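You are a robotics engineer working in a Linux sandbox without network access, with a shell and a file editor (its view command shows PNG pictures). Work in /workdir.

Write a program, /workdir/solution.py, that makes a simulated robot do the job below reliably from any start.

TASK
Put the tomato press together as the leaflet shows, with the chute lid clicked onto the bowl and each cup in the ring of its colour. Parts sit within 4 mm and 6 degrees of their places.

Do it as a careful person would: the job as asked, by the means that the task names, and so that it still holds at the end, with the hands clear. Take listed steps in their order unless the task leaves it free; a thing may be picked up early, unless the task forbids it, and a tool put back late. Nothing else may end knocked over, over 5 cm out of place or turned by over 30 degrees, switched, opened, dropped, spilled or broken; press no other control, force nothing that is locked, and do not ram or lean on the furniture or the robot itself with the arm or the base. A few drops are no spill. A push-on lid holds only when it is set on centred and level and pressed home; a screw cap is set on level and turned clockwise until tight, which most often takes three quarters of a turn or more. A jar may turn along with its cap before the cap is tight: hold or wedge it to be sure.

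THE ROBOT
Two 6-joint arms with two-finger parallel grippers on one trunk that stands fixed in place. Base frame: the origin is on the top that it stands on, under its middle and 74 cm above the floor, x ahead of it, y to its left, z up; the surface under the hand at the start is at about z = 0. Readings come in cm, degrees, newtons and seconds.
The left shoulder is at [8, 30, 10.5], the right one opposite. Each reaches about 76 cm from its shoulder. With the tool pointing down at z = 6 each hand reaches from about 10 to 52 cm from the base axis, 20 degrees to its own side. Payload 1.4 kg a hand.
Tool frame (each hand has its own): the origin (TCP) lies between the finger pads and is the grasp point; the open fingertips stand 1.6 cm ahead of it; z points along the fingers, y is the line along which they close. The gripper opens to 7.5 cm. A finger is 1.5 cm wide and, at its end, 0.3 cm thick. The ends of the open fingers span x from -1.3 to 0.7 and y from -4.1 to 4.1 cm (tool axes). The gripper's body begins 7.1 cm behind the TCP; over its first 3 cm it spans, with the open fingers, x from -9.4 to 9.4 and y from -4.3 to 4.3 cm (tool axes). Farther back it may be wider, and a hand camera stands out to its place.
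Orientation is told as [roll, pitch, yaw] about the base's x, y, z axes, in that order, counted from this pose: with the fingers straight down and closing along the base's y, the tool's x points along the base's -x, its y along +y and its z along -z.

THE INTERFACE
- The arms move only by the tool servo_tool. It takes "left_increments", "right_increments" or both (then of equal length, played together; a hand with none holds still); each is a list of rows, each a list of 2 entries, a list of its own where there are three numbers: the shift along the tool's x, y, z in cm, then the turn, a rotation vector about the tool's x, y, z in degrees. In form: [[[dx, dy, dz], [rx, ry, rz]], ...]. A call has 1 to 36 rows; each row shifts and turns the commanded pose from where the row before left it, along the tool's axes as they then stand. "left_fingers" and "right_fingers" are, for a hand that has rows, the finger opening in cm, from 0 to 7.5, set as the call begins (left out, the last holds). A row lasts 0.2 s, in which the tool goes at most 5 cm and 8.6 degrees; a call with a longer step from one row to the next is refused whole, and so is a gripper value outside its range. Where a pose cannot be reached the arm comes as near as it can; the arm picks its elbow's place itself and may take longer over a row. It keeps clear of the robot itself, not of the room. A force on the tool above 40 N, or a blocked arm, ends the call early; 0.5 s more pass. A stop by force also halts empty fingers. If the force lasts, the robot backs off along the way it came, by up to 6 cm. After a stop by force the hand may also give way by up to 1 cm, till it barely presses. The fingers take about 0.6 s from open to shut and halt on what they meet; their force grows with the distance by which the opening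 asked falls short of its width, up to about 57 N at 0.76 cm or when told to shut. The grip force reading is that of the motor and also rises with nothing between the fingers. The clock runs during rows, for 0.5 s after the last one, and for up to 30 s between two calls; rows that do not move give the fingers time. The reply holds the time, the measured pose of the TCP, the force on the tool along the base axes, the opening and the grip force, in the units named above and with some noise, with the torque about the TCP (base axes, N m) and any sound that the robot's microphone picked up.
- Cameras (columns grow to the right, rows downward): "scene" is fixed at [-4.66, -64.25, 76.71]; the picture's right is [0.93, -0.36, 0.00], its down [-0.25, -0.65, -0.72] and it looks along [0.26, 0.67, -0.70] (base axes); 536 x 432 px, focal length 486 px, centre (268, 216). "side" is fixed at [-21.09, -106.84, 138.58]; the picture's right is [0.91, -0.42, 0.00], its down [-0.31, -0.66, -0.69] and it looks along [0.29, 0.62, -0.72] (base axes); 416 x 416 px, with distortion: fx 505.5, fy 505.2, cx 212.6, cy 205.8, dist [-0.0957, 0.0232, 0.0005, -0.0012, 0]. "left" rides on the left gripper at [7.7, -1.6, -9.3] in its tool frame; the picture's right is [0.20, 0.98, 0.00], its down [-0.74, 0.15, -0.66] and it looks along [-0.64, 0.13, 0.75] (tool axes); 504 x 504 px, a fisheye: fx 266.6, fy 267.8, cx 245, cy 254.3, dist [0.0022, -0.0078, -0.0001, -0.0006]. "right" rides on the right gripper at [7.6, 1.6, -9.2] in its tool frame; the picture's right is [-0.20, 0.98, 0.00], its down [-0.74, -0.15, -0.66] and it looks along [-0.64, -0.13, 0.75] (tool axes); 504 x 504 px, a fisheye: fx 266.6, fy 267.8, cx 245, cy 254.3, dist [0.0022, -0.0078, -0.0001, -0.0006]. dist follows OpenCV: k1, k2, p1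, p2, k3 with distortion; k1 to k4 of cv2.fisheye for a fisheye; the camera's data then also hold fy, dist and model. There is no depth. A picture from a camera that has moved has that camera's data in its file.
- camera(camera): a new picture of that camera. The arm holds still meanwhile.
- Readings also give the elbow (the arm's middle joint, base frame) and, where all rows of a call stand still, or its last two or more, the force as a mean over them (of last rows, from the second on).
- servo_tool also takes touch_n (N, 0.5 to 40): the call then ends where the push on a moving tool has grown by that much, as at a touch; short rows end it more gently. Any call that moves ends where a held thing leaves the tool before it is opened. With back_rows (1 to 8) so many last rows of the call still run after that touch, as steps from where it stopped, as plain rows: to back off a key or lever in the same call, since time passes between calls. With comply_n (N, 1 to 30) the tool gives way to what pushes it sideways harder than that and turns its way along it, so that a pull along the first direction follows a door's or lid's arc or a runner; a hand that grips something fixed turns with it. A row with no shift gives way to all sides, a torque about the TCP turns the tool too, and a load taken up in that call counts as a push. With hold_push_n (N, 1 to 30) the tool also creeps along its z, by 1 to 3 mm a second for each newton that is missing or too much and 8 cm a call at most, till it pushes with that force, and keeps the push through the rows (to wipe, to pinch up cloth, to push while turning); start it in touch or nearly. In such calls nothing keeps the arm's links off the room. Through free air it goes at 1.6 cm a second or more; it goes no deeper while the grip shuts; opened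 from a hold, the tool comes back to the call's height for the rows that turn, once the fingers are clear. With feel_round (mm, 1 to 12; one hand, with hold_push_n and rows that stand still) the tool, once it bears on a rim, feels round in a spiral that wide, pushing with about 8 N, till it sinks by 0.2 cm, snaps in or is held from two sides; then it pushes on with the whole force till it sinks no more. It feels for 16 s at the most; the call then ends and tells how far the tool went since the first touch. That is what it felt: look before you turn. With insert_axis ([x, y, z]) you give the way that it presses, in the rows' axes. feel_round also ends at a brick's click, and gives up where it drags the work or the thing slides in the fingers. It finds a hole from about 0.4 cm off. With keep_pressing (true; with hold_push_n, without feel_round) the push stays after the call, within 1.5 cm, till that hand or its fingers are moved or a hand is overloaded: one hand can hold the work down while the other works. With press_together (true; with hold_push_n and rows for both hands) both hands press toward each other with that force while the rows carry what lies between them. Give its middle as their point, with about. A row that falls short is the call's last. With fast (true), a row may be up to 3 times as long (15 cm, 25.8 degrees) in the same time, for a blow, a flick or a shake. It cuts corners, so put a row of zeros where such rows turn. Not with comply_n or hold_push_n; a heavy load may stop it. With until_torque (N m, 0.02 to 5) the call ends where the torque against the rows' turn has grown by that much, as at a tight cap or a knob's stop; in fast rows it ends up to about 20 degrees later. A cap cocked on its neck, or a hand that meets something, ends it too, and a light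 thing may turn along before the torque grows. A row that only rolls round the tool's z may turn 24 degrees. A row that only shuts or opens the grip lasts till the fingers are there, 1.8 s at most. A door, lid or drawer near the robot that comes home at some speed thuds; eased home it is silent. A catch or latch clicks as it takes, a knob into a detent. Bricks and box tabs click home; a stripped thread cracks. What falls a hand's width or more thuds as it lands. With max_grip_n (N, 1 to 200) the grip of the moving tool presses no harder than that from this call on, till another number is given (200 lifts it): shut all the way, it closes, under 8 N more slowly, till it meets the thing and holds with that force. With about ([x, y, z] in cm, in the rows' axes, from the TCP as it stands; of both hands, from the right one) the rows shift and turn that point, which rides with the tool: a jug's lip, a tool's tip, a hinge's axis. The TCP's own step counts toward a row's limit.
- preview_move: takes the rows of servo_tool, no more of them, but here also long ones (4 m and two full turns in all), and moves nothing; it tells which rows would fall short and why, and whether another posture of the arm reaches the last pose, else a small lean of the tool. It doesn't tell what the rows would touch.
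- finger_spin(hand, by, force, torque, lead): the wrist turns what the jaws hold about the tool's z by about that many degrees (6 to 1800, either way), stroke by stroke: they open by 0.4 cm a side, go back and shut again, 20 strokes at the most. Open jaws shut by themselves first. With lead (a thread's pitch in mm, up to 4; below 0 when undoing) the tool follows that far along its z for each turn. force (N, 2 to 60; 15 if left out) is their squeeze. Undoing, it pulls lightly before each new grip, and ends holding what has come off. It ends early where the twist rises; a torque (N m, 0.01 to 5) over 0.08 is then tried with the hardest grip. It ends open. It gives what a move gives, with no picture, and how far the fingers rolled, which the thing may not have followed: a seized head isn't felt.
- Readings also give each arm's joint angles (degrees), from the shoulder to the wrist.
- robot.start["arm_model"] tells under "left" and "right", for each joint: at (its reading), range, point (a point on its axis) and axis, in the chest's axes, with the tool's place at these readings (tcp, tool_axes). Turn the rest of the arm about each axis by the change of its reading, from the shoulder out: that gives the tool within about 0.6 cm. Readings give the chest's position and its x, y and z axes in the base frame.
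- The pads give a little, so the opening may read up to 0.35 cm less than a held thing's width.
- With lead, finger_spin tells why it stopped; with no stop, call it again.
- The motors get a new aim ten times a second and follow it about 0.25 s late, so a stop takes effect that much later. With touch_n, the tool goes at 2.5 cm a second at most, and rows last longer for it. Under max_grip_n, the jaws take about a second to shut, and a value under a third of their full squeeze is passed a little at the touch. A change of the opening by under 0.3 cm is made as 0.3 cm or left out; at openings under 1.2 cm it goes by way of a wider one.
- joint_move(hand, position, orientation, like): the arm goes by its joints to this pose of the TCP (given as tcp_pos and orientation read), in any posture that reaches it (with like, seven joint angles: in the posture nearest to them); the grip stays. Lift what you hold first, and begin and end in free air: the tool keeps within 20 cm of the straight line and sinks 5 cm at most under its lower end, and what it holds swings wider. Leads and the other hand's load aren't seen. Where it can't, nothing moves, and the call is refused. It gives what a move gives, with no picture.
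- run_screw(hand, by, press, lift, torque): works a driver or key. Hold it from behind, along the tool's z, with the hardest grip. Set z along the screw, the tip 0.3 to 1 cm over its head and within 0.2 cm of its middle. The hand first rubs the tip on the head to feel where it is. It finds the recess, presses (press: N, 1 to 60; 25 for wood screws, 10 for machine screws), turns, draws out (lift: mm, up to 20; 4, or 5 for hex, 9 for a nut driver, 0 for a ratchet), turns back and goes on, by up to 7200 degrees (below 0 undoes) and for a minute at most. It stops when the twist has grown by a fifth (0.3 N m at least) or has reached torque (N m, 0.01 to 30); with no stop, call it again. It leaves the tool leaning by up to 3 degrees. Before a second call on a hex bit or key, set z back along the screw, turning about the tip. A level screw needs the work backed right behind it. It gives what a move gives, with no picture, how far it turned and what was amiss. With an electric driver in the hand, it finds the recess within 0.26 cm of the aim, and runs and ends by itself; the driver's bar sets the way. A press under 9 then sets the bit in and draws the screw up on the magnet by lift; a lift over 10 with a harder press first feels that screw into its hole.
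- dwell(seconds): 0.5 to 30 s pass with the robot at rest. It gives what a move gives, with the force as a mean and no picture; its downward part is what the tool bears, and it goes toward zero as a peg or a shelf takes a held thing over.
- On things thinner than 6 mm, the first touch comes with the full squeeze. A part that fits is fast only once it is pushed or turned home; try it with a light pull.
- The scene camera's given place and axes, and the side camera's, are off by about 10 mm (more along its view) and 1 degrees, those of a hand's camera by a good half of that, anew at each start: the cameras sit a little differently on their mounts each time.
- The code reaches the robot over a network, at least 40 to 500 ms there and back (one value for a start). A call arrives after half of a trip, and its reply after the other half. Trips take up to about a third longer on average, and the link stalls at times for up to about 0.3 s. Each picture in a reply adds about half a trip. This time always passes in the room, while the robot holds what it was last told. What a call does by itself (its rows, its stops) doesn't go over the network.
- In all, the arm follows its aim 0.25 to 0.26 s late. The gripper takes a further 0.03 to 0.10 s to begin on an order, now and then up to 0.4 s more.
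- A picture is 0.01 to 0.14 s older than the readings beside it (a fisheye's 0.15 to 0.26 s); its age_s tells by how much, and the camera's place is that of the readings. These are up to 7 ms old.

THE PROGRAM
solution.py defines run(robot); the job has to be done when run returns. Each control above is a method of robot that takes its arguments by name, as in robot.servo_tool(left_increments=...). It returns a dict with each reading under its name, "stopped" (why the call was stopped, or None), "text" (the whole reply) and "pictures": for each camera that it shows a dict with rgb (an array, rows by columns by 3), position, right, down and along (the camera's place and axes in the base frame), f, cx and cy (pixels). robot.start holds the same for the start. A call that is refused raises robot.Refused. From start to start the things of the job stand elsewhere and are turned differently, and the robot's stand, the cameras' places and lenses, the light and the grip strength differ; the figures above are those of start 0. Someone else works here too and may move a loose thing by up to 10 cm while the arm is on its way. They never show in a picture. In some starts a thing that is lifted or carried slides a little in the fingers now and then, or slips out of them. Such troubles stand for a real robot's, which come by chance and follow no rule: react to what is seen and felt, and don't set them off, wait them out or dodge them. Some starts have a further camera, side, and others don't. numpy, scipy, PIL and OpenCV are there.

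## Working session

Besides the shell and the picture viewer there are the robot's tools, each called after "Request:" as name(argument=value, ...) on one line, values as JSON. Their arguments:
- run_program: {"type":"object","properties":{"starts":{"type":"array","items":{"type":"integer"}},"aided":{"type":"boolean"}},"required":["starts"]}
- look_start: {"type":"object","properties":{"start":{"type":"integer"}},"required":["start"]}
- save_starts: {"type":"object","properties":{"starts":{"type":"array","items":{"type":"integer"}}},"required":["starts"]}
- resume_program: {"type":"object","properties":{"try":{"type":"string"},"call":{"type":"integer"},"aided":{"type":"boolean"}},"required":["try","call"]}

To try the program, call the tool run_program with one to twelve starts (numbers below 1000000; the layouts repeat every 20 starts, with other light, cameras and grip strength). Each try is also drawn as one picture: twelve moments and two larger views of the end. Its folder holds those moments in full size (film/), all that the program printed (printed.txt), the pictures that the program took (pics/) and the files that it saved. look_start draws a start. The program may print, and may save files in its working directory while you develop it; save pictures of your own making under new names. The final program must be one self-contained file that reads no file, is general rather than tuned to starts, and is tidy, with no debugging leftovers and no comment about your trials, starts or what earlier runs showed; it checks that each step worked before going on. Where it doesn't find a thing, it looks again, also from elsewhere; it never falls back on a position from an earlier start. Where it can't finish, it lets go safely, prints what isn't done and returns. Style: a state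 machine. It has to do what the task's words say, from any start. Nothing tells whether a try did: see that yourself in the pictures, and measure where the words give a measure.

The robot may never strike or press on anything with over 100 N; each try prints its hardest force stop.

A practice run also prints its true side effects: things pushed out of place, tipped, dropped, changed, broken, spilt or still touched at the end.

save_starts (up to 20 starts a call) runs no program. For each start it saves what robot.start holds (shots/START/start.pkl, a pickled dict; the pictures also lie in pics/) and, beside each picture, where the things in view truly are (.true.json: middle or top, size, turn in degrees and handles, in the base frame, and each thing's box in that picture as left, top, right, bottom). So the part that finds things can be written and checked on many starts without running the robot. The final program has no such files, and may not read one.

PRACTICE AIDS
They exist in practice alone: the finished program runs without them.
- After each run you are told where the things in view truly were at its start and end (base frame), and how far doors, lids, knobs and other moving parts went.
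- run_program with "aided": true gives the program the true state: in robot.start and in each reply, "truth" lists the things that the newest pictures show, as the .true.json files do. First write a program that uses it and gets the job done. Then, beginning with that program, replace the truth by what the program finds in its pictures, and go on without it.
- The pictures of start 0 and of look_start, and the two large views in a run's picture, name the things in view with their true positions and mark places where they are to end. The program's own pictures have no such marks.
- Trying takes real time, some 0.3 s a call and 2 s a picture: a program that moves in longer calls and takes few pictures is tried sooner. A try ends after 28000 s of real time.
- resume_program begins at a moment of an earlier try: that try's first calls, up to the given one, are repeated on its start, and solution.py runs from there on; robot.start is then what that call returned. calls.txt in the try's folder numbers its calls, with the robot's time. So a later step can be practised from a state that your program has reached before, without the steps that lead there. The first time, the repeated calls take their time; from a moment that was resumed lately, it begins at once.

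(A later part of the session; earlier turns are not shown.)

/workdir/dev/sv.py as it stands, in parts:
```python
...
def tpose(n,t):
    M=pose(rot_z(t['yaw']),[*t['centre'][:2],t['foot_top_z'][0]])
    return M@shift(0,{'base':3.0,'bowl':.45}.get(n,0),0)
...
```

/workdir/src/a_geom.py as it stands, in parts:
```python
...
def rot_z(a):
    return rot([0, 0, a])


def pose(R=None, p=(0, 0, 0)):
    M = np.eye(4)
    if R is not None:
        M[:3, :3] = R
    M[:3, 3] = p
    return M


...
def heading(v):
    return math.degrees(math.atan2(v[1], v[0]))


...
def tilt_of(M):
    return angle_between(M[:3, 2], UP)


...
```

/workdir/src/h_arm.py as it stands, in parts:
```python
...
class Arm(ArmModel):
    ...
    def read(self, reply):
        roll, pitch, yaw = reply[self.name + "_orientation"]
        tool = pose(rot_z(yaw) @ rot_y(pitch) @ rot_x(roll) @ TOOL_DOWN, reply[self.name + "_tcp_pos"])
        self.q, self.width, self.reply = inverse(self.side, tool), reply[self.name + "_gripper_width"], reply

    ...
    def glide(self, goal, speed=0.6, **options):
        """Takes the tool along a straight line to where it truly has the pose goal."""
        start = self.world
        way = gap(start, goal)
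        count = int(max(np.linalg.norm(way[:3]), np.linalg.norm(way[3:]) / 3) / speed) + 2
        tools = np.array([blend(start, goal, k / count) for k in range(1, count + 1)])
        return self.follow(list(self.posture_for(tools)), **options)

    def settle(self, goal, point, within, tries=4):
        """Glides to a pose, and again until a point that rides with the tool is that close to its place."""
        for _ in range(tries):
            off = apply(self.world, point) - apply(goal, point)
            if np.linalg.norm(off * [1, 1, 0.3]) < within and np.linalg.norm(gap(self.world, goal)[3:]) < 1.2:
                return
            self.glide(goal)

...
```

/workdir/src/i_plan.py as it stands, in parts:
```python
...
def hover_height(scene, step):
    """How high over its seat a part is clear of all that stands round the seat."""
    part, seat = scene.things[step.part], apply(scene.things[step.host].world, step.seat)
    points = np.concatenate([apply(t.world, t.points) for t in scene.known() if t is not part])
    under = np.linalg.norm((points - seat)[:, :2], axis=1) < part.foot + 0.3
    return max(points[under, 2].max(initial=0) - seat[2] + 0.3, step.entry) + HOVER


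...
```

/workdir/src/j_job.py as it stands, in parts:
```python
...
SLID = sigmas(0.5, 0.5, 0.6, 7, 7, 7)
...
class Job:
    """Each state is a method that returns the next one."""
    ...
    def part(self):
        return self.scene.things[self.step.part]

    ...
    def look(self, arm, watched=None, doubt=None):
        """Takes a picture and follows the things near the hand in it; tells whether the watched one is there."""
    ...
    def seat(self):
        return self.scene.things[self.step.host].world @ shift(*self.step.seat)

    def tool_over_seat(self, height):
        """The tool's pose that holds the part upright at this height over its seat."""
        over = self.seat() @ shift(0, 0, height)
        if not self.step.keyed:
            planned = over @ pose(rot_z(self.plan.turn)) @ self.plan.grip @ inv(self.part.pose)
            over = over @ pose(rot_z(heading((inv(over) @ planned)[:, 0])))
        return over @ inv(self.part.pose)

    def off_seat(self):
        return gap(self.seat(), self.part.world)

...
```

```bash
cd /workdir && cat dev/harness.py dev/lib.py dev/off.py dev/t13.py dev/sv.py dev/lk.py dev/tr.py solution.py; cat dev/cfg.json; ls runs; ls out | head -50
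```

```text
# dev harness: logs, overlays, state dumps, resume
import sys; sys.path.insert(0,'/workdir/dev')
for _f in ('/workdir/dev/lib.py',): exec(open(_f).read())
from sv import NAMES,tpose
cv2.setNumThreads(1)
CFG=json.load(open('/workdir/dev/cfg.json'))
TM={}; LOG=open('log.txt','w'); TILES=[]; ST={'calls':0,'looks':0,'state':'','truth':{}}
def log(*a): print(*a,file=LOG,flush=True)
def f2(v): return ' '.join(f'{x:.2f}' for x in np.ravel(v))
class Proxy:
    def __init__(s,r): s._r=r; s.start=r.start; s.Refused=r.Refused
    def __getattr__(s,k):
        f=getattr(s._r,k)
        def g(**kw):
            ST['calls']+=1; t0=time.time(); r=f(**kw); TM[k]=TM.get(k,0)+time.time()-t0; TM['n'+k]=TM.get('n'+k,0)+1; TM['rows']=TM.get('rows',0)+sum(len(v) for a,v in kw.items() if 'incre' in a)
            if r.get('truth'):
                T=r['truth']; T=T['things'] if isinstance(T,dict) else T
                for t in T: ST['truth'][t['name']]=t
            odd=[l for l in r['text'].split('\n') if l and not l.startswith(('left_','right_','t:','chest','head','left joints allow','right joints allow','truth','taken'))]
            if odd and k!='camera': log('    ##',k,{a:b for a,b in kw.items() if 'incre' not in a and a not in('like','position','orientation')},' | '.join(odd)[:400])
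            return r
        return g
def wrapm(cls,name,after):
    f=getattr(cls,name)
    def g(s,*a,**k):
        r=f(s,*a,**k); after(s,r,*a,**k); return r
    g.__name__=name; setattr(cls,name,g)
def after_follow(s,r,postures,free=True,**k):
    e=(forward(s.side,s.q)-forward(s.side,postures[-1]))[:3,3]
    log(f'    move#{ST["calls"]} {s.name[0]} n{len(postures)} err {f2(e)} dq {np.abs(s.q-postures[-1]).max():.1f} F {s.reply[s.name+"_force"]} w {s.width}',r or '')
wrapm(Arm,'follow',after_follow)
_ll=Arm.learn_lag
def ll(s,sense,short,noise):
    print(json.dumps(dict(c=ST['calls'],arm=s.name,sense=sense.tolist(),short=short.tolist(),noise=noise,lag=(inverse(s.side,s.aim)-s.q).tolist(),est=s.lag.tolist(),q=s.q.tolist(),held=ST.get('held'))),file=LAGS,flush=True); _ll(s,sense,short,noise)
Arm.learn_lag=ll; LAGS=open('lags.jsonl','w')
wrapm(Scene,'put',lambda s,r,t,h,*a: ST.update(held=t.name if isinstance(h,Arm) else None))
wrapm(Arm,'set_fingers',lambda s,r,*a,**k: log(f'    fingers {a} -> {s.width} {s.reply[s.name+"_grasp_force"]}'))
_follow=Scene.follow; FITS=[]
def follow(s,arm,view,thing,doubt=None,*a,**k):
    M=s.sight(arm,thing)[0]; r=_follow(s,arm,view,thing,doubt,*a,**k); f=thing.fit
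    if r is not None: FITS.append((thing,r,f,gap(M,f.pose),s.blockers(arm,thing)))
    return r
Scene.follow=follow
def after_look(j,r,arm,watched=None,*a,**k):
    ST['looks']+=1
    log(f'  look{ST["looks"]}#{ST["calls"]} {arm.name[0]}',r,'; '.join(f"{t.name} {f.score:.2f}/{f.count:.0f} d{np.linalg.norm(g[:3]):.2f} a{np.linalg.norm(g[3:5]):.1f}"+('' if ok else ' MISS') for t,ok,f,g,b in FITS))
    if j.todo and j.plan and j.part.pose is not None:
        if j.part.holder is j.arm: log('     inhand',f2(gap(inv(j.plan.grip),j.part.pose)),'| off seat',f2(j.off_seat()[:3]),f'tilt {tilt_of(inv(j.seat())@j.part.world):.1f} yaw {j.off_seat()[5]:.1f}')
        elif j.part.holder is not None: log('     off seat',f2(j.off_seat()[:3]),f'tilt {tilt_of(inv(j.seat())@j.part.world):.1f} yaw {j.off_seat()[5]:.1f}')
        T=ST['truth']; n=NAMES[j.part.name]
        if n in T and NAMES['base'] in T:
            t=T[n]; B=tpose('base',T[NAMES['base']]); log('     truth',f2(apply(inv(B),t['centre'])),t['foot_top_z'],'tilt',t['tilt'],'yaw',round(wrap(t['yaw']-T[NAMES['base']]['yaw']),1),'| est',f2(apply(inv(j.scene.things['base'].world)@j.part.world,[0,-.45*(j.part.name=='bowl'),t['size'][2]/2])))
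    im=np.ascontiguousarray(cv2.resize((255*(j.view.rgb[:,:,::-1]/255.)**.75).astype(np.uint8),None,fx=2,fy=2,interpolation=cv2.INTER_CUBIC))
    for t,ok,f,g,b in FITS:
        for u in Outline(j.view,t.solids,f.pose,b).pixels: cv2.circle(im,tuple(np.rint((2*u+.5)*8).astype(int)),8,((255,0,255) if t is watched else (0,255,255)) if ok else (0,0,255),-1,cv2.LINE_AA,3)
    cv2.putText(im,f'{ST["looks"]} {j.step.part if j.todo else ""} {ST["state"]}',(5,25),0,.8,(0,255,255),2)
    cv2.imwrite(f'look{ST["looks"]:03d}.jpg',im[::-1,::-1] if 0 else im,[1,88]); FITS.clear()
wrapm(Job,'look',after_look)
def dump(j):
    b=j.scene.belief; nm=lambda h:None if h is None else h.name
    return dict(cov=b.cov,rows={m.name:r for m,r in b.rows.items()},calls=ST['calls'],looks=ST['looks'],todo=[s.part for s in j.todo],
        arms={n:{k:getattr(a,k) for k in('errors','q','width','seen_at','aim','drawn_mount','lag','lag_spread')} for n,a in j.arms.items()},
        things={n:(t.pose,nm(t.holder),t.turn_proof) for n,t in j.scene.things.items()},
        plan=j.plan and {**vars(j.plan),'arm':j.plan.arm.name},state=ST['state'])
def load(j,d):
    b=j.scene.belief; M={**j.arms,**j.scene.things,None:None}
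    b.cov=d['cov']; b.rows={M[n]:r for n,r in d['rows'].items()}; ST['calls']=d['calls']; ST['looks']=d['looks']
    for n,a in d['arms'].items(): vars(j.arms[n]).update(a)
    for n,(p,h,tp) in d['things'].items(): t=M[n]; t.pose,t.holder,t.turn_proof=p,M[h],tp
    j.todo=[s for s in STEPS if s.part in d['todo']]
    if d['plan']: j.plan=Plan(**{**d['plan'],'arm':M[d['plan']['arm']]})
STATES=[n for n in('survey','choose','seek','reach','grasp','carry','insert','press','release','verify','recover','finish','inspect','relay','regrip','withdraw','lost') if hasattr(Job,n)]
def wraps(n):
    f=getattr(Job,n)
    def g(j):
        ST['state']=n; pickle.dump(dump(j),open(f'state{ST["calls"]:03d}_{n}.pkl','wb'))
        log(f'{n} #{ST["calls"]}',j.step.part if j.todo else '',f'{time.time()-T0:.0f}s')
        if n=='choose' and j.todo and j.step.part==CFG.get('until'): return None
        r=f(j)
        if n=='survey': FITS.clear(); log('  found',[t.name for t in j.scene.known()])
        if n=='choose' and j.plan: p=j.plan; log(f'  plan {p.arm.name} tilt {tilt_of(p.grip@pose(TOOL_DOWN)):.0f} drop {p.drop} cost {p.cost:.1f}')
        return r
    g.__name__=n; setattr(Job,n,g)
for _n in STATES: wraps(_n)
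T0=time.time()
if CFG.get('extra'): exec(open(CFG['extra']).read())
def run(robot):
    global T0; T0=time.time()
    r=Proxy(robot)
    if CFG.get('resume'):
        d=pickle.load(open(CFG['resume'],'rb')); r.start=start(0); j=Job(r); load(j,d); j.run(getattr(j,d['state']))
    else:
        j=Job(r); j.run(j.survey)
    log('end',f'{time.time()-T0:.0f}s',{k:round(v) for k,v in TM.items()},'cpu',round(time.process_time()))
import sys,glob,pickle,time,json,os
sys.path.insert(0,'/workdir/dev')
for _f in sorted(glob.glob('/workdir/src/*.py')): exec(compile(open(_f).read(),_f,'exec'))
from tr import truth,start
np.set_printoptions(precision=2,suppress=True,linewidth=170)
def grid(ims,n):
    ims=list(ims)
    while len(ims)%n: ims.append(np.zeros_like(ims[0]))
    return np.vstack([np.hstack(ims[i:i+n]) for i in range(0,len(ims),n)])
def crop(view,pix,size=400,text='',box=None,gamma=.75):
    P=np.concatenate([p for p in pix if len(p)]) if box is None else np.array(box)
    c=(P.min(0)+P.max(0))/2; r=max((P.max(0)-P.min(0)).max()/2+12,25); s=size/2/r
    A=np.array([[s,0,size/2-s*c[0]],[0,s,size/2-s*c[1]]])
    im=cv2.warpAffine((255*(view.rgb[:,:,::-1]/255.)**gamma).astype(np.uint8),A,(size,size),flags=cv2.INTER_CUBIC)
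    for p,col in zip(pix,[(255,0,255),(0,255,255),(255,255,0),(0,255,0)]*9):
        for u in p: cv2.circle(im,tuple(np.rint((A@[*u,1])*8).astype(int)),7,col,-1,cv2.LINE_AA,3)
    cv2.putText(im,text,(3,14),0,.45,(0,0,0),3); cv2.putText(im,text,(3,14),0,.45,(0,255,255),1)
    return im
# offline: load a dumped state
import os,sys; os.makedirs('/tmp/off',exist_ok=True); _cwd=os.getcwd(); os.chdir('/tmp/off')
exec(open('/workdir/dev/harness.py').read()); os.chdir(_cwd)
class Fake:
    def __init__(s): s.start=start(0)
def job(run,name):
    d=pickle.load(open(glob.glob(f'/workdir/runs/{run}*/state{name}*')[0],'rb')); j=Job(Fake()); load(j,d); return j
def pic(run,n):
    f=glob.glob(f'/workdir/runs/{run}*/pics/{n:03d}_*.png')[0]; d=json.load(open(f[:-4]+'.json')); d['rgb']=cv2.imread(f)[:,:,::-1]; return d
# offline planning on true layouts
from sv import *
class Fake:
    def __init__(s,n): s.start=start(n)
def setup(s):
    B=Belief(); r=Fake(s); arms={h:Arm(r,h,B) for h in SIDES}; S=Scene(B); tr=truth(s)
    for n,t in S.things.items():
        if NAMES[n] in tr: S.put(t,None,tpose(n,tr[NAMES[n]]),STANDING)
    y=S.things['base'].pose[1,3]
    for a in arms.values(): a.q=tucked(-45 if y*a.side>0 else 0)
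    return S,arms
if __name__=='__main__':
  for s in map(int,sys.argv[1:]):
    S,arms=setup(s); line=[]; T0=time.time()
    for st in STEPS:
        t=S.things[st.part]; seat=S.things[st.host].world@shift(*st.seat)
        if t.pose is None: line.append(st.part+' unseen'); S.put(t,None,seat,STANDING); continue
        P=[best_plan(S,Room(S,arms[h],arms[o],arms[o].q),st) for h,o in (('left','right'),('right','left'))]
        p=min([p for p in P if p],key=lambda p:p.cost,default=None)
        if p is None: line.append(st.part+' NONE'); S.put(t,None,seat,STANDING); continue
        a=p.arm; o=arms['left' if a.name=='right' else 'right']; q0=a.q; hv=hover_height(S,st)
        pre=a.posture_for(t.world@shift(*p.away*(st.depth+STAND_OFF))@p.grip)
        r1=Room(S,a,o,o.q).route(pre,st.width+st.gape)
        W=t.world; a.q=a.posture_for(W@p.grip); S.put(t,a,W,STANDING); a.q=a.posture_for(raised(W,2)@p.grip)
        seat=seat@pose(rot_z(p.turn)); hq=a.posture_for(raised(seat,hv)@p.grip)
        r2=Room(S,a,o,o.q).route(hq,st.width); a.q=hq
        S.put(t,None,seat,STANDING); r3=Room(S,a,o,o.q).route(q0,st.width+st.gape); a.q=q0
        line.append(f"{st.part[:5]} {a.name[0]}{tilt_of(p.grip@pose(TOOL_DOWN)):.0f} d{p.drop} c{p.cost:.1f} r"+''.join(str(len(r)) if r else 'X' for r in (r1,r2,r3)))
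    print(s,' | '.join(line),round(time.time()-T0))
# truth-initialised tracking on the survey snaps: colour statistics, scores
from lib import *
NAMES={'base':'tomato press base','green cup':'green skin cup','red cup':'red sauce cup','bowl':'press bowl','seal':'shaft seal','cage':'wiper cage','sieve':'sieve basket','auger':'press auger','lid':'chute lid','funnel':'feed funnel','pusher':'tomato pusher','white tray':'white drying tray','green tray':'green drying tray','leaflet':'press leaflet'}
def tpose(n,t):
    M=pose(rot_z(t['yaw']),[*t['centre'][:2],t['foot_top_z'][0]])
    return M@shift(0,{'base':3.0,'bowl':.45}.get(n,0),0)
SV=(0,2,6,8,10,12,13,14,16,17,18,19)
def snaps(s): return [pickle.load(open(f'/workdir/runs/006_start{s}/snap00{i}_sur.pkl','rb')) for i in (3,4,5,2,1,6)]
import sys,cv2,numpy as np,glob
# lk.py run n1 n2 ... [-b x0 y0 x1 y1] [-s size] [-c cols]
a=sys.argv[1:]; box=(130,60,880,690); size=520; cols=3
def opt(k,n):
    if k in a: i=a.index(k); v=list(map(int,a[i+1:i+1+n])); del a[i:i+1+n]; return v
box=opt('-b',4) or box; size=(opt('-s',1) or [size])[0]; cols=(opt('-c',1) or [cols])[0]
d=sorted(glob.glob(f'/workdir/runs/{a[0]}*'))[0]; ims=[]
for n in a[1:]:
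    im=cv2.imread(f'{d}/look{int(n):03d}.jpg'); t=im[:34,:330].copy(); im=im[box[1]:box[3],box[0]:box[2]]
    im=cv2.resize(im,(size,int(size*im.shape[0]/im.shape[1])),interpolation=cv2.INTER_AREA)[::-1,::-1].copy(); t=cv2.resize(t,None,fx=.6,fy=.6); im[:t.shape[0],:t.shape[1]]=t; ims.append(im)
cols=min(cols,len(ims))
while len(ims)%cols: ims.append(ims[0]*0)
cv2.imwrite('/workdir/out/a.png',np.vstack([np.hstack(ims[i:i+cols]) for i in range(0,len(ims),cols)]))
import json,glob,pickle
def truth(s):
    d={}
    for f in glob.glob(f'/workdir/shots/{s}/pics/*.true.json'):
        for t in json.load(open(f))['things']: d[t['name']]=t
    return d
def start(s): return pickle.load(open(f'/workdir/shots/{s}/start.pkl','rb'))
if __name__=='__main__':
    for s in range(20):
        d=truth(s); st=start(s)
        print('==',s,list(st['pictures']),st['left_tcp_pos'],st['right_tcp_pos'],st['pictures']['scene']['position'],st['pictures']['scene']['rgb'].shape,st['pictures']['left']['rgb'].shape,st['pictures']['left']['f'], st['chest position'])
        for k in sorted(d):
            t=d[k]; print('  ',k,t['centre'],t['size'],t['yaw'],t['tilt'],t['foot_top_z'],{a:b for a,b in t.items() if a not in('name','centre','size','yaw','tilt','foot_top_z','box')})
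import os
os.environ['OMP_NUM_THREADS']=os.environ['OPENBLAS_NUM_THREADS']='1'
exec(open('/workdir/dev/harness.py').read())
{"resume":"/workdir/runs/010_start2/state108_choose.pkl"}
002_start12
003_start12
004_start3
005_start3
006_start0
006_start10
006_start12
006_start13
006_start14
006_start16
006_start17
006_start18
006_start19
006_start2
006_start6
006_start8
007_start0
007_start4
008_start0
009_start2
010_start2
011_start2
a.png
b.png
c.png
scene0.png
scene1.png
scene2.png
scene3.png
```

View /workdir/start0/pics/000_scene.png

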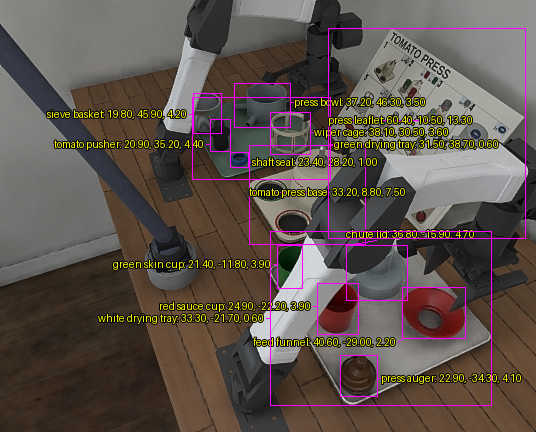

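```bash
cd /workdir && python dev/tr.py | head -17; ls start0/pics; cat start0/pics/000_scene.true.json | head -c 2500; ls runs/011_start2 | head -60; tail -40 runs/011_start2/log.txt | cut -c1-220
```

```text
== 0 ['scene', 'right', 'left', 'side'] [39.83, 29.43, 11.46] [39.75, -29.45, 12.22] [ -4.66 -64.25  76.71] (432, 536, 3) (504, 504, 3) 266.6 [-0.0, 0.02, 10.5]
   chute lid [36.8, -15.9, 4.7] [11.8, 11.8, 8.5] 91.0 0 [0.4, 8.9] {}
   feed funnel [40.6, -29.0, 2.2] [10.8, 10.8, 3.6] -86.0 0 [0.4, 4.0] {}
   green drying tray [31.5, 38.7, 0.6] [31.0, 30.0, 1.2] -86.0 0 [0.0, 1.2] {}
   green skin cup [21.4, -11.8, 3.9] [6.9, 6.7, 7.0] 87.0 0 [0.4, 7.4] {}
   press auger [22.9, -34.3, 4.1] [5.8, 5.8, 7.4] -12.0 0 [0.4, 7.8] {}
   press bowl [37.2, 46.3, 3.5] [11.0, 15.3, 6.2] -86.0 0 [0.4, 6.6] {}
   press leaflet [60.4, 10.5, 13.3] [42.0, 19.3, 26.5] -86.0 0 [0.0, 26.5] {}
   red sauce cup [24.9, -22.2, 3.9] [6.9, 6.7, 7.0] -86.0 0 [0.4, 7.4] {}
   shaft seal [23.4, 28.2, 1.0] [4.4, 4.4, 1.2] -86.0 0 [0.4, 1.6] {}
   sieve basket [19.8, 45.9, 4.2] [8.9, 8.9, 7.6] -115.0 0 [0.4, 8.0] {}
   tomato press base [33.2, 8.8, 7.5] [21.0, 22.0, 15.0] -86.0 0 [0.0, 15.0] {}
   tomato pusher [20.9, 35.2, 4.4] [5.1, 5.1, 7.9] 107.0 0 [0.4, 8.3] {}
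   white drying tray [33.3, -21.7, 0.6] [31.0, 30.0, 1.2] -86.0 0 [0.0, 1.2] {}
   wiper cage [38.1, 30.5, 3.6] [10.1, 10.1, 6.4] 17.0 0 [0.4, 6.8] {}
== 1 ['scene', 'right', 'left', 'side'] [39.82, 29.39, 11.43] [39.84, -29.45, 12.21] [ 21.42 -82.12 116.96] (432, 536, 3) (504, 504, 3) 266.6 [0.0, -0.01, 10.49]
   chute lid [42.6, -15.8, 4.7] [11.8, 11.8, 8.5] -86.0 0 [0.4, 8.9] {}
000_left.json
000_left.png
000_right.json
000_right.png
000_scene.json
000_scene.png
000_side.json
000_side.png
calls.txt
film
film.png
lags.jsonl
log.txt
look029.jpg
look030.jpg
look031.jpg
look032.jpg
look033.jpg
look034.jpg
look035.jpg
look036.jpg
look037.jpg
look038.jpg
look039.jpg
look040.jpg
look041.jpg
look042.jpg
look043.jpg
look044.jpg
look045.jpg
look046.jpg
look047.jpg
look048.jpg
look049.jpg
look050.jpg
look051.jpg
look052.jpg
pics
printed.txt
solution.py
state108_choose.pkl
state108_reach.pkl
state110_grasp.pkl
state117_carry.pkl
state119_insert.pkl
state131_release.pkl
state135_choose.pkl
state135_reach.pkl
state137_grasp.pkl
state144_carry.pkl
state146_insert.pkl
state153_release.pkl
state157_choose.pkl
state158_reach.pkl
state160_grasp.pkl
state167_carry.pkl
state169_insert.pkl
state180_release.pkl
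state184_choose.pkl
state184_reach.pkl
state186_grasp.pkl
state194_carry.pkl
  look47#173 r True auger 0.59/121 d0.05 a0.3; green cup 0.64/84 d0.09 a0.2; base 0.81/94 d0.12 a0.2; bowl 0.69/174 d0.05 a0.2; sieve 0.76/148 d0.03 a0.3; cage 0.74/126 d0.06 a0.2
     inhand -0.16 0.19 0.03 1.62 0.80 0.33 | off seat 0.11 0.05 3.70 tilt 0.8 yaw -169.6
     truth -0.08 0.11 19.20 [15.5, 22.9] tilt 1 yaw -161.0 | est 0.06 0.08 19.10
    move#174 r n2 err 0.09 -0.09 -0.16 dq 0.3 F [6.1, 5.4, 3.6] w 1.48 
    move#175 r n2 err -0.05 0.07 -0.12 dq 0.6 F [3.0, 2.6, 0.2] w 1.48 
    move#176 r n2 err 0.07 -0.10 0.00 dq 0.3 F [-5.1, -2.5, -6.7] w 1.48 
    move#177 r n2 err -0.12 0.01 0.00 dq 0.3 F [3.3, 2.6, 1.7] w 1.48 
    move#178 r n6 err -0.02 -0.18 0.19 dq 0.6 F [5.6, 4.8, 4.0] w 1.48 
    move#179 r n7 err -0.37 -0.24 2.38 dq 2.5 F [2.4, 1.2, 9.4] w 1.48 
  look48#180 r True auger 0.52/88 d0.06 a0.0; green cup 0.65/90 d0.14 a0.1; base 0.82/94 d0.20 a0.2; bowl 0.63/179 d0.06 a0.2; sieve 0.70/147 d0.01 a0.1; cage 0.79/96 d0.03 a0.2
     inhand -0.14 0.19 0.03 1.63 0.77 0.05 | off seat 0.15 -0.12 2.41 tilt 2.8 yaw -169.4
     truth 0.20 -0.21 17.90 [14.0, 21.9] tilt 4 yaw -161.0 | est 0.24 -0.27 17.81
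release #180 auger 206s
    fingers (2.3200000000000003,) -> 2.3 0.0
    move#182 r n6 err 0.22 0.02 0.81 dq 0.7 F [-5.9, -4.5, -6.1] w 2.3 
    move#183 r n4 err 0.12 -0.01 0.79 dq 1.0 F [-6.3, -5.0, -8.1] w 2.3 
  look49#184 r True auger 0.63/120 d2.16 a0.4; base 0.68/23 d0.12 a0.3; bowl 0.68/123 d0.11 a0.2; sieve 0.71/159 d0.07 a0.1; cage 0.75/130 d0.05 a0.1
     off seat -0.06 0.09 2.19 tilt 0.4 yaw -168.9
     truth 0.01 0.01 17.90 [14.2, 21.6] tilt 0 yaw -164.0 | est -0.08 0.08 17.59
choose #184 lid 220s
  plan right tilt 50 drop 0 cost 5.2
reach #184 lid 221s
    move#185 r n18 err 0.27 0.02 0.52 dq 0.5 F [6.0, -0.5, 2.5] w 7.09 
  look50#186 r True lid 0.68/189 d0.24 a0.3; red cup 0.78/34 d0.09 a0.1; bowl 0.60/86 d0.09 a0.2; sieve 0.62/21 d0.04 a0.1; cage 0.37/52 d0.01 a0.0 MISS; auger 0.76/23 d0.06 a0.3
     truth 24.26 2.72 4.70 [0.4, 8.9] tilt 0 yaw -6.0 | est 24.14 2.83 4.62
grasp #186 lid 231s
    move#187 r n4 err 0.07 -0.06 0.19 dq 0.4 F [-0.7, 1.4, 1.7] w 7.09 
  look51#188 r True lid 0.64/229 d0.04 a0.2; red cup 0.86/38 d0.08 a0.1; base 0.82/130 d0.04 a0.0; bowl 0.62/79 d0.06 a0.1; sieve 0.68/20 d0.03 a0.1; cage 0.34/49 d0.04 a0.0 MISS
     truth 24.26 2.72 4.70 [0.4, 8.9] tilt 0 yaw -6.0 | est 24.14 2.83 4.61
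    move#189 r n3 err 0.10 0.09 0.37 dq 0.5 F [-0.3, -1.2, 2.0] w 7.09 
    move#190 r n2 err 0.12 -0.06 0.19 dq 0.3 F [0.1, -0.1, 2.8] w 7.09 
    move#191 r n8 err -0.01 0.10 0.09 dq 0.2 F [-0.1, -2.0, 2.4] w 7.09 
    fingers (0,) -> 4.83 56.7
    move#193 r n5 err -0.36 -0.08 -0.50 dq 0.6 F [0.4, -0.5, -5.0] w 4.83 
  look52#194 r True lid 0.70/194 d0.13 a0.3; red cup 0.84/36 d0.19 a0.2; base 0.82/125 d0.19 a0.1; bowl 0.53/71 d0.14 a0.1; sieve 0.65/19 d0.06 a0.0; cage 0.35/42 d0.06 a0.1 MISS
     inhand 0.02 0.04 -0.18 0.59 -0.25 -0.27 | off seat 24.11 2.41 -11.62 tilt 1.0 yaw -156.8
     truth 24.13 2.33 6.10 [1.8, 10.5] tilt 1 yaw -6.0 | est 24.12 2.46 6.02
carry #194 lid 252s
    ## servo_tool {} right hand out of reach, approached as far as the arm can: row 24 (row 24: joint 4 at its end (1 is at the shoulder); short by 1.7 cm and 3.0 degrees)
    move#195 r n28 err 2.38 -4.62 -0.45 dq 18.1 F [-6.6, -1.3, -7.2] w 4.83 Traceback (most recent call last):
  File "/workdir/dev/tr.py", line 13, in <module>
    t=d[k]; print('  ',k,t['centre'],t['size'],t['yaw'],t['tilt'],t['foot_top_z'],{a:b for a,b in t.items() if a not in('name','centre','size','yaw','tilt','foot_top_z','box')})
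            ~~~~~^^^^^^^^^^^^^^^^^^^^^^^^^^^^^^^^^^^^^^^^^^^^^^^^^^^^^^^^^^^^^^^^^^^^^^^^^^^^^^^^^^^^^^^^^^^^^^^^^^^^^^^^^^^^^^^^^^^^^^^^^^^^^^^^^^^^^^^^^^^^^^^^^^^^^^^^^^^^^^^^
BrokenPipeError: [Errno 32] Broken pipe
cat: start0/pics/000_scene.true.json: No such file or directory
```

```bash
cd /workdir && python - <<'E'
import re
p='src/j_job.py'; s=open(p).read()
s=s.replace("@ self.plan.grip @ inv(self.part.pose)\n            over","@ self.plan.grip @ self.part.pose\n            over")
open(p,'w').write(s)
E
cat > dev/x4.py <<'E'
def tr_(j,tag):
    T=ST['truth']; t=T[NAMES[j.part.name]]; B=tpose('base',T[NAMES['base']])
    log(f'   >> {tag} est off',f2(j.off_seat()[:3]),f'tilt {tilt_of(inv(j.seat())@j.part.world):.1f} yaw {j.off_seat()[5]:.1f}','F',j.arm.reply[j.arm.name+'_force'])
_ins=Job.insert
def insert(j):
    if j.step.part!='auger': return _ins(j)
    step,arm=j.step,j.arm
    def at(h,yaw): return j.seat()@pose(rot_z(yaw),(0,0,h))@inv(j.part.pose)
    y0=j.off_seat()[5]; y0=heading((inv(j.seat())@j.part.world)[:,0]); log('yaw now',y0)
    arm.glide(at(step.entry+0.7,-168)); j.look(arm,j.part,SLID)
    arm.settle(at(step.entry+0.4,-168),j.part.pose[:3,3],0.1)
    arm.glide(at(1.7,-168),speed=.3,free=False); tr_(j,'down')
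    for y in range(-172,-236,-4):
        arm.glide(at(1.7,y),free=False); tr_(j,y)
        if j.off_seat()[2]<2.0: break
    j.look(arm,j.part,SLID)
    for h in (1,.3,-.2,-.7,-1.2,-1.7):
        arm.glide(at(h,y),speed=.3,free=False); tr_(j,h)
    j.look(arm,j.part,SLID)
    arm.glide(at(j.off_seat()[2],y),free=False)
    return j.release
Job.insert=insert
_rel=Job.release
def release(j):
    r=_rel(j)
    return r
_ins2=Job.insert
def insert2(j):
    if j.step.part!='lid': return _ins2(j)
    step,arm=j.step,j.arm
    arm.settle(j.tool_over_seat(hover_height(j.scene,step)-1),j.part.pose[:3,3],0.2)
    arm.glide(j.tool_over_seat(step.entry+0.7)); j.look(arm,j.part,SLID)
    arm.settle(j.tool_over_seat(step.entry+0.4),j.part.pose[:3,3],0.07)
    for h in (2.4,1.8,1.2,.6,0,-.6,-1.2,-1.8,-2.4,-3,-3.6):
        s=arm.glide(j.tool_over_seat(h),speed=.3,free=False); tr_(j,h)
        if h in (1.2,0,-1.2,-2.4): j.look(arm,j.part,SLID)
        if s or 'click' in arm.reply['text']: break
    j.look(arm,j.part,SLID)
    arm.glide(j.tool_over_seat(j.off_seat()[2]),free=False)
    return j.release
Job.insert=insert2
E
echo '{"resume":"/workdir/runs/011_start2/state169_insert.pkl","extra":"/workdir/dev/x4.py"}' > dev/cfg.json; sed -n 165,172p runs/011_start2/calls.txt | cut -c1-150
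```

```text
165 374.7 s servo_tool
166 376.6 s servo_tool
167 376.8 s camera
168 385.7 s servo_tool
169 385.9 s camera
170 389.7 s servo_tool
171 391.0 s servo_tool
172 392.3 s servo_tool
```

Request:
resume_program(try="011_start2", call=169, aided=true)

```text
start 2: the program ran to its end; ended at 614 s after 108 calls; force stops 0; side effects: none; picture: runs/012_start2/film.png
truly, at the start (base frame, cm): tomato press base middle [33.2, -1.2, 7.5], turned -86.0 degrees; green skin cup middle [27.8, -20.4, 3.9], turned 24.0 degrees; red sauce cup middle [25.0, -31.8, 3.9], turned -92.0 degrees; press bowl middle [37.6, 35.9, 3.5], turned -86.0 degrees; shaft seal middle [28.7, 18.8, 1.0], turned 92.0 degrees; wiper cage middle [39.4, 20.4, 3.6], turned -86.0 degrees; sieve basket middle [21.1, 39.3, 4.2], turned -156.0 degrees; press auger middle [27.6, -42.5, 4.1], turned 72.0 degrees; feed funnel middle [42.5, -44.1, 2.2], turned 13.0 degrees; tomato pusher middle [19.9, 18.9, 4.4], turned -151.0 degrees; chute lid middle [40.6, -25.0, 4.7], turned -92.0 degrees; white drying tray middle [33.5, -32.1, 0.6], turned -92.0 degrees; green drying tray middle [31.9, 28.3, 0.6], turned -86.0 degrees; press leaflet middle [60.1, -0.1, 13.3], turned -90.0 degrees
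truly, at the end (base frame, cm): tomato press base middle [33.2, -1.2, 7.5], turned -86.0 degrees; green skin cup middle [26.4, 4.3, 4.0], turned 78.0 degrees; red sauce cup middle [27.2, -7.4, 4.0], turned -11.0 degrees; press bowl middle [35.9, -1.0, 13.1], turned -86.0 degrees; shaft seal middle [36.3, -1.0, 11.1], turned 20.0 degrees; wiper cage middle [36.3, -1.1, 13.7], turned -115.0 degrees; sieve basket middle [36.3, -1.0, 14.3], turned 170.0 degrees; press auger middle [36.3, -0.9, 15.6], turned 94.0 degrees; feed funnel middle [36.3, -0.9, 24.5], turned 46.0 degrees; tomato pusher middle [36.2, -1.0, 23.7], turned 174.0 degrees; chute lid middle [36.3, -0.9, 19.7], turned -61.0 degrees; green drying tray middle [31.9, 28.3, 0.6], turned -86.0 degrees; press leaflet middle [60.1, -0.1, 13.3], turned -90.0 degrees
```

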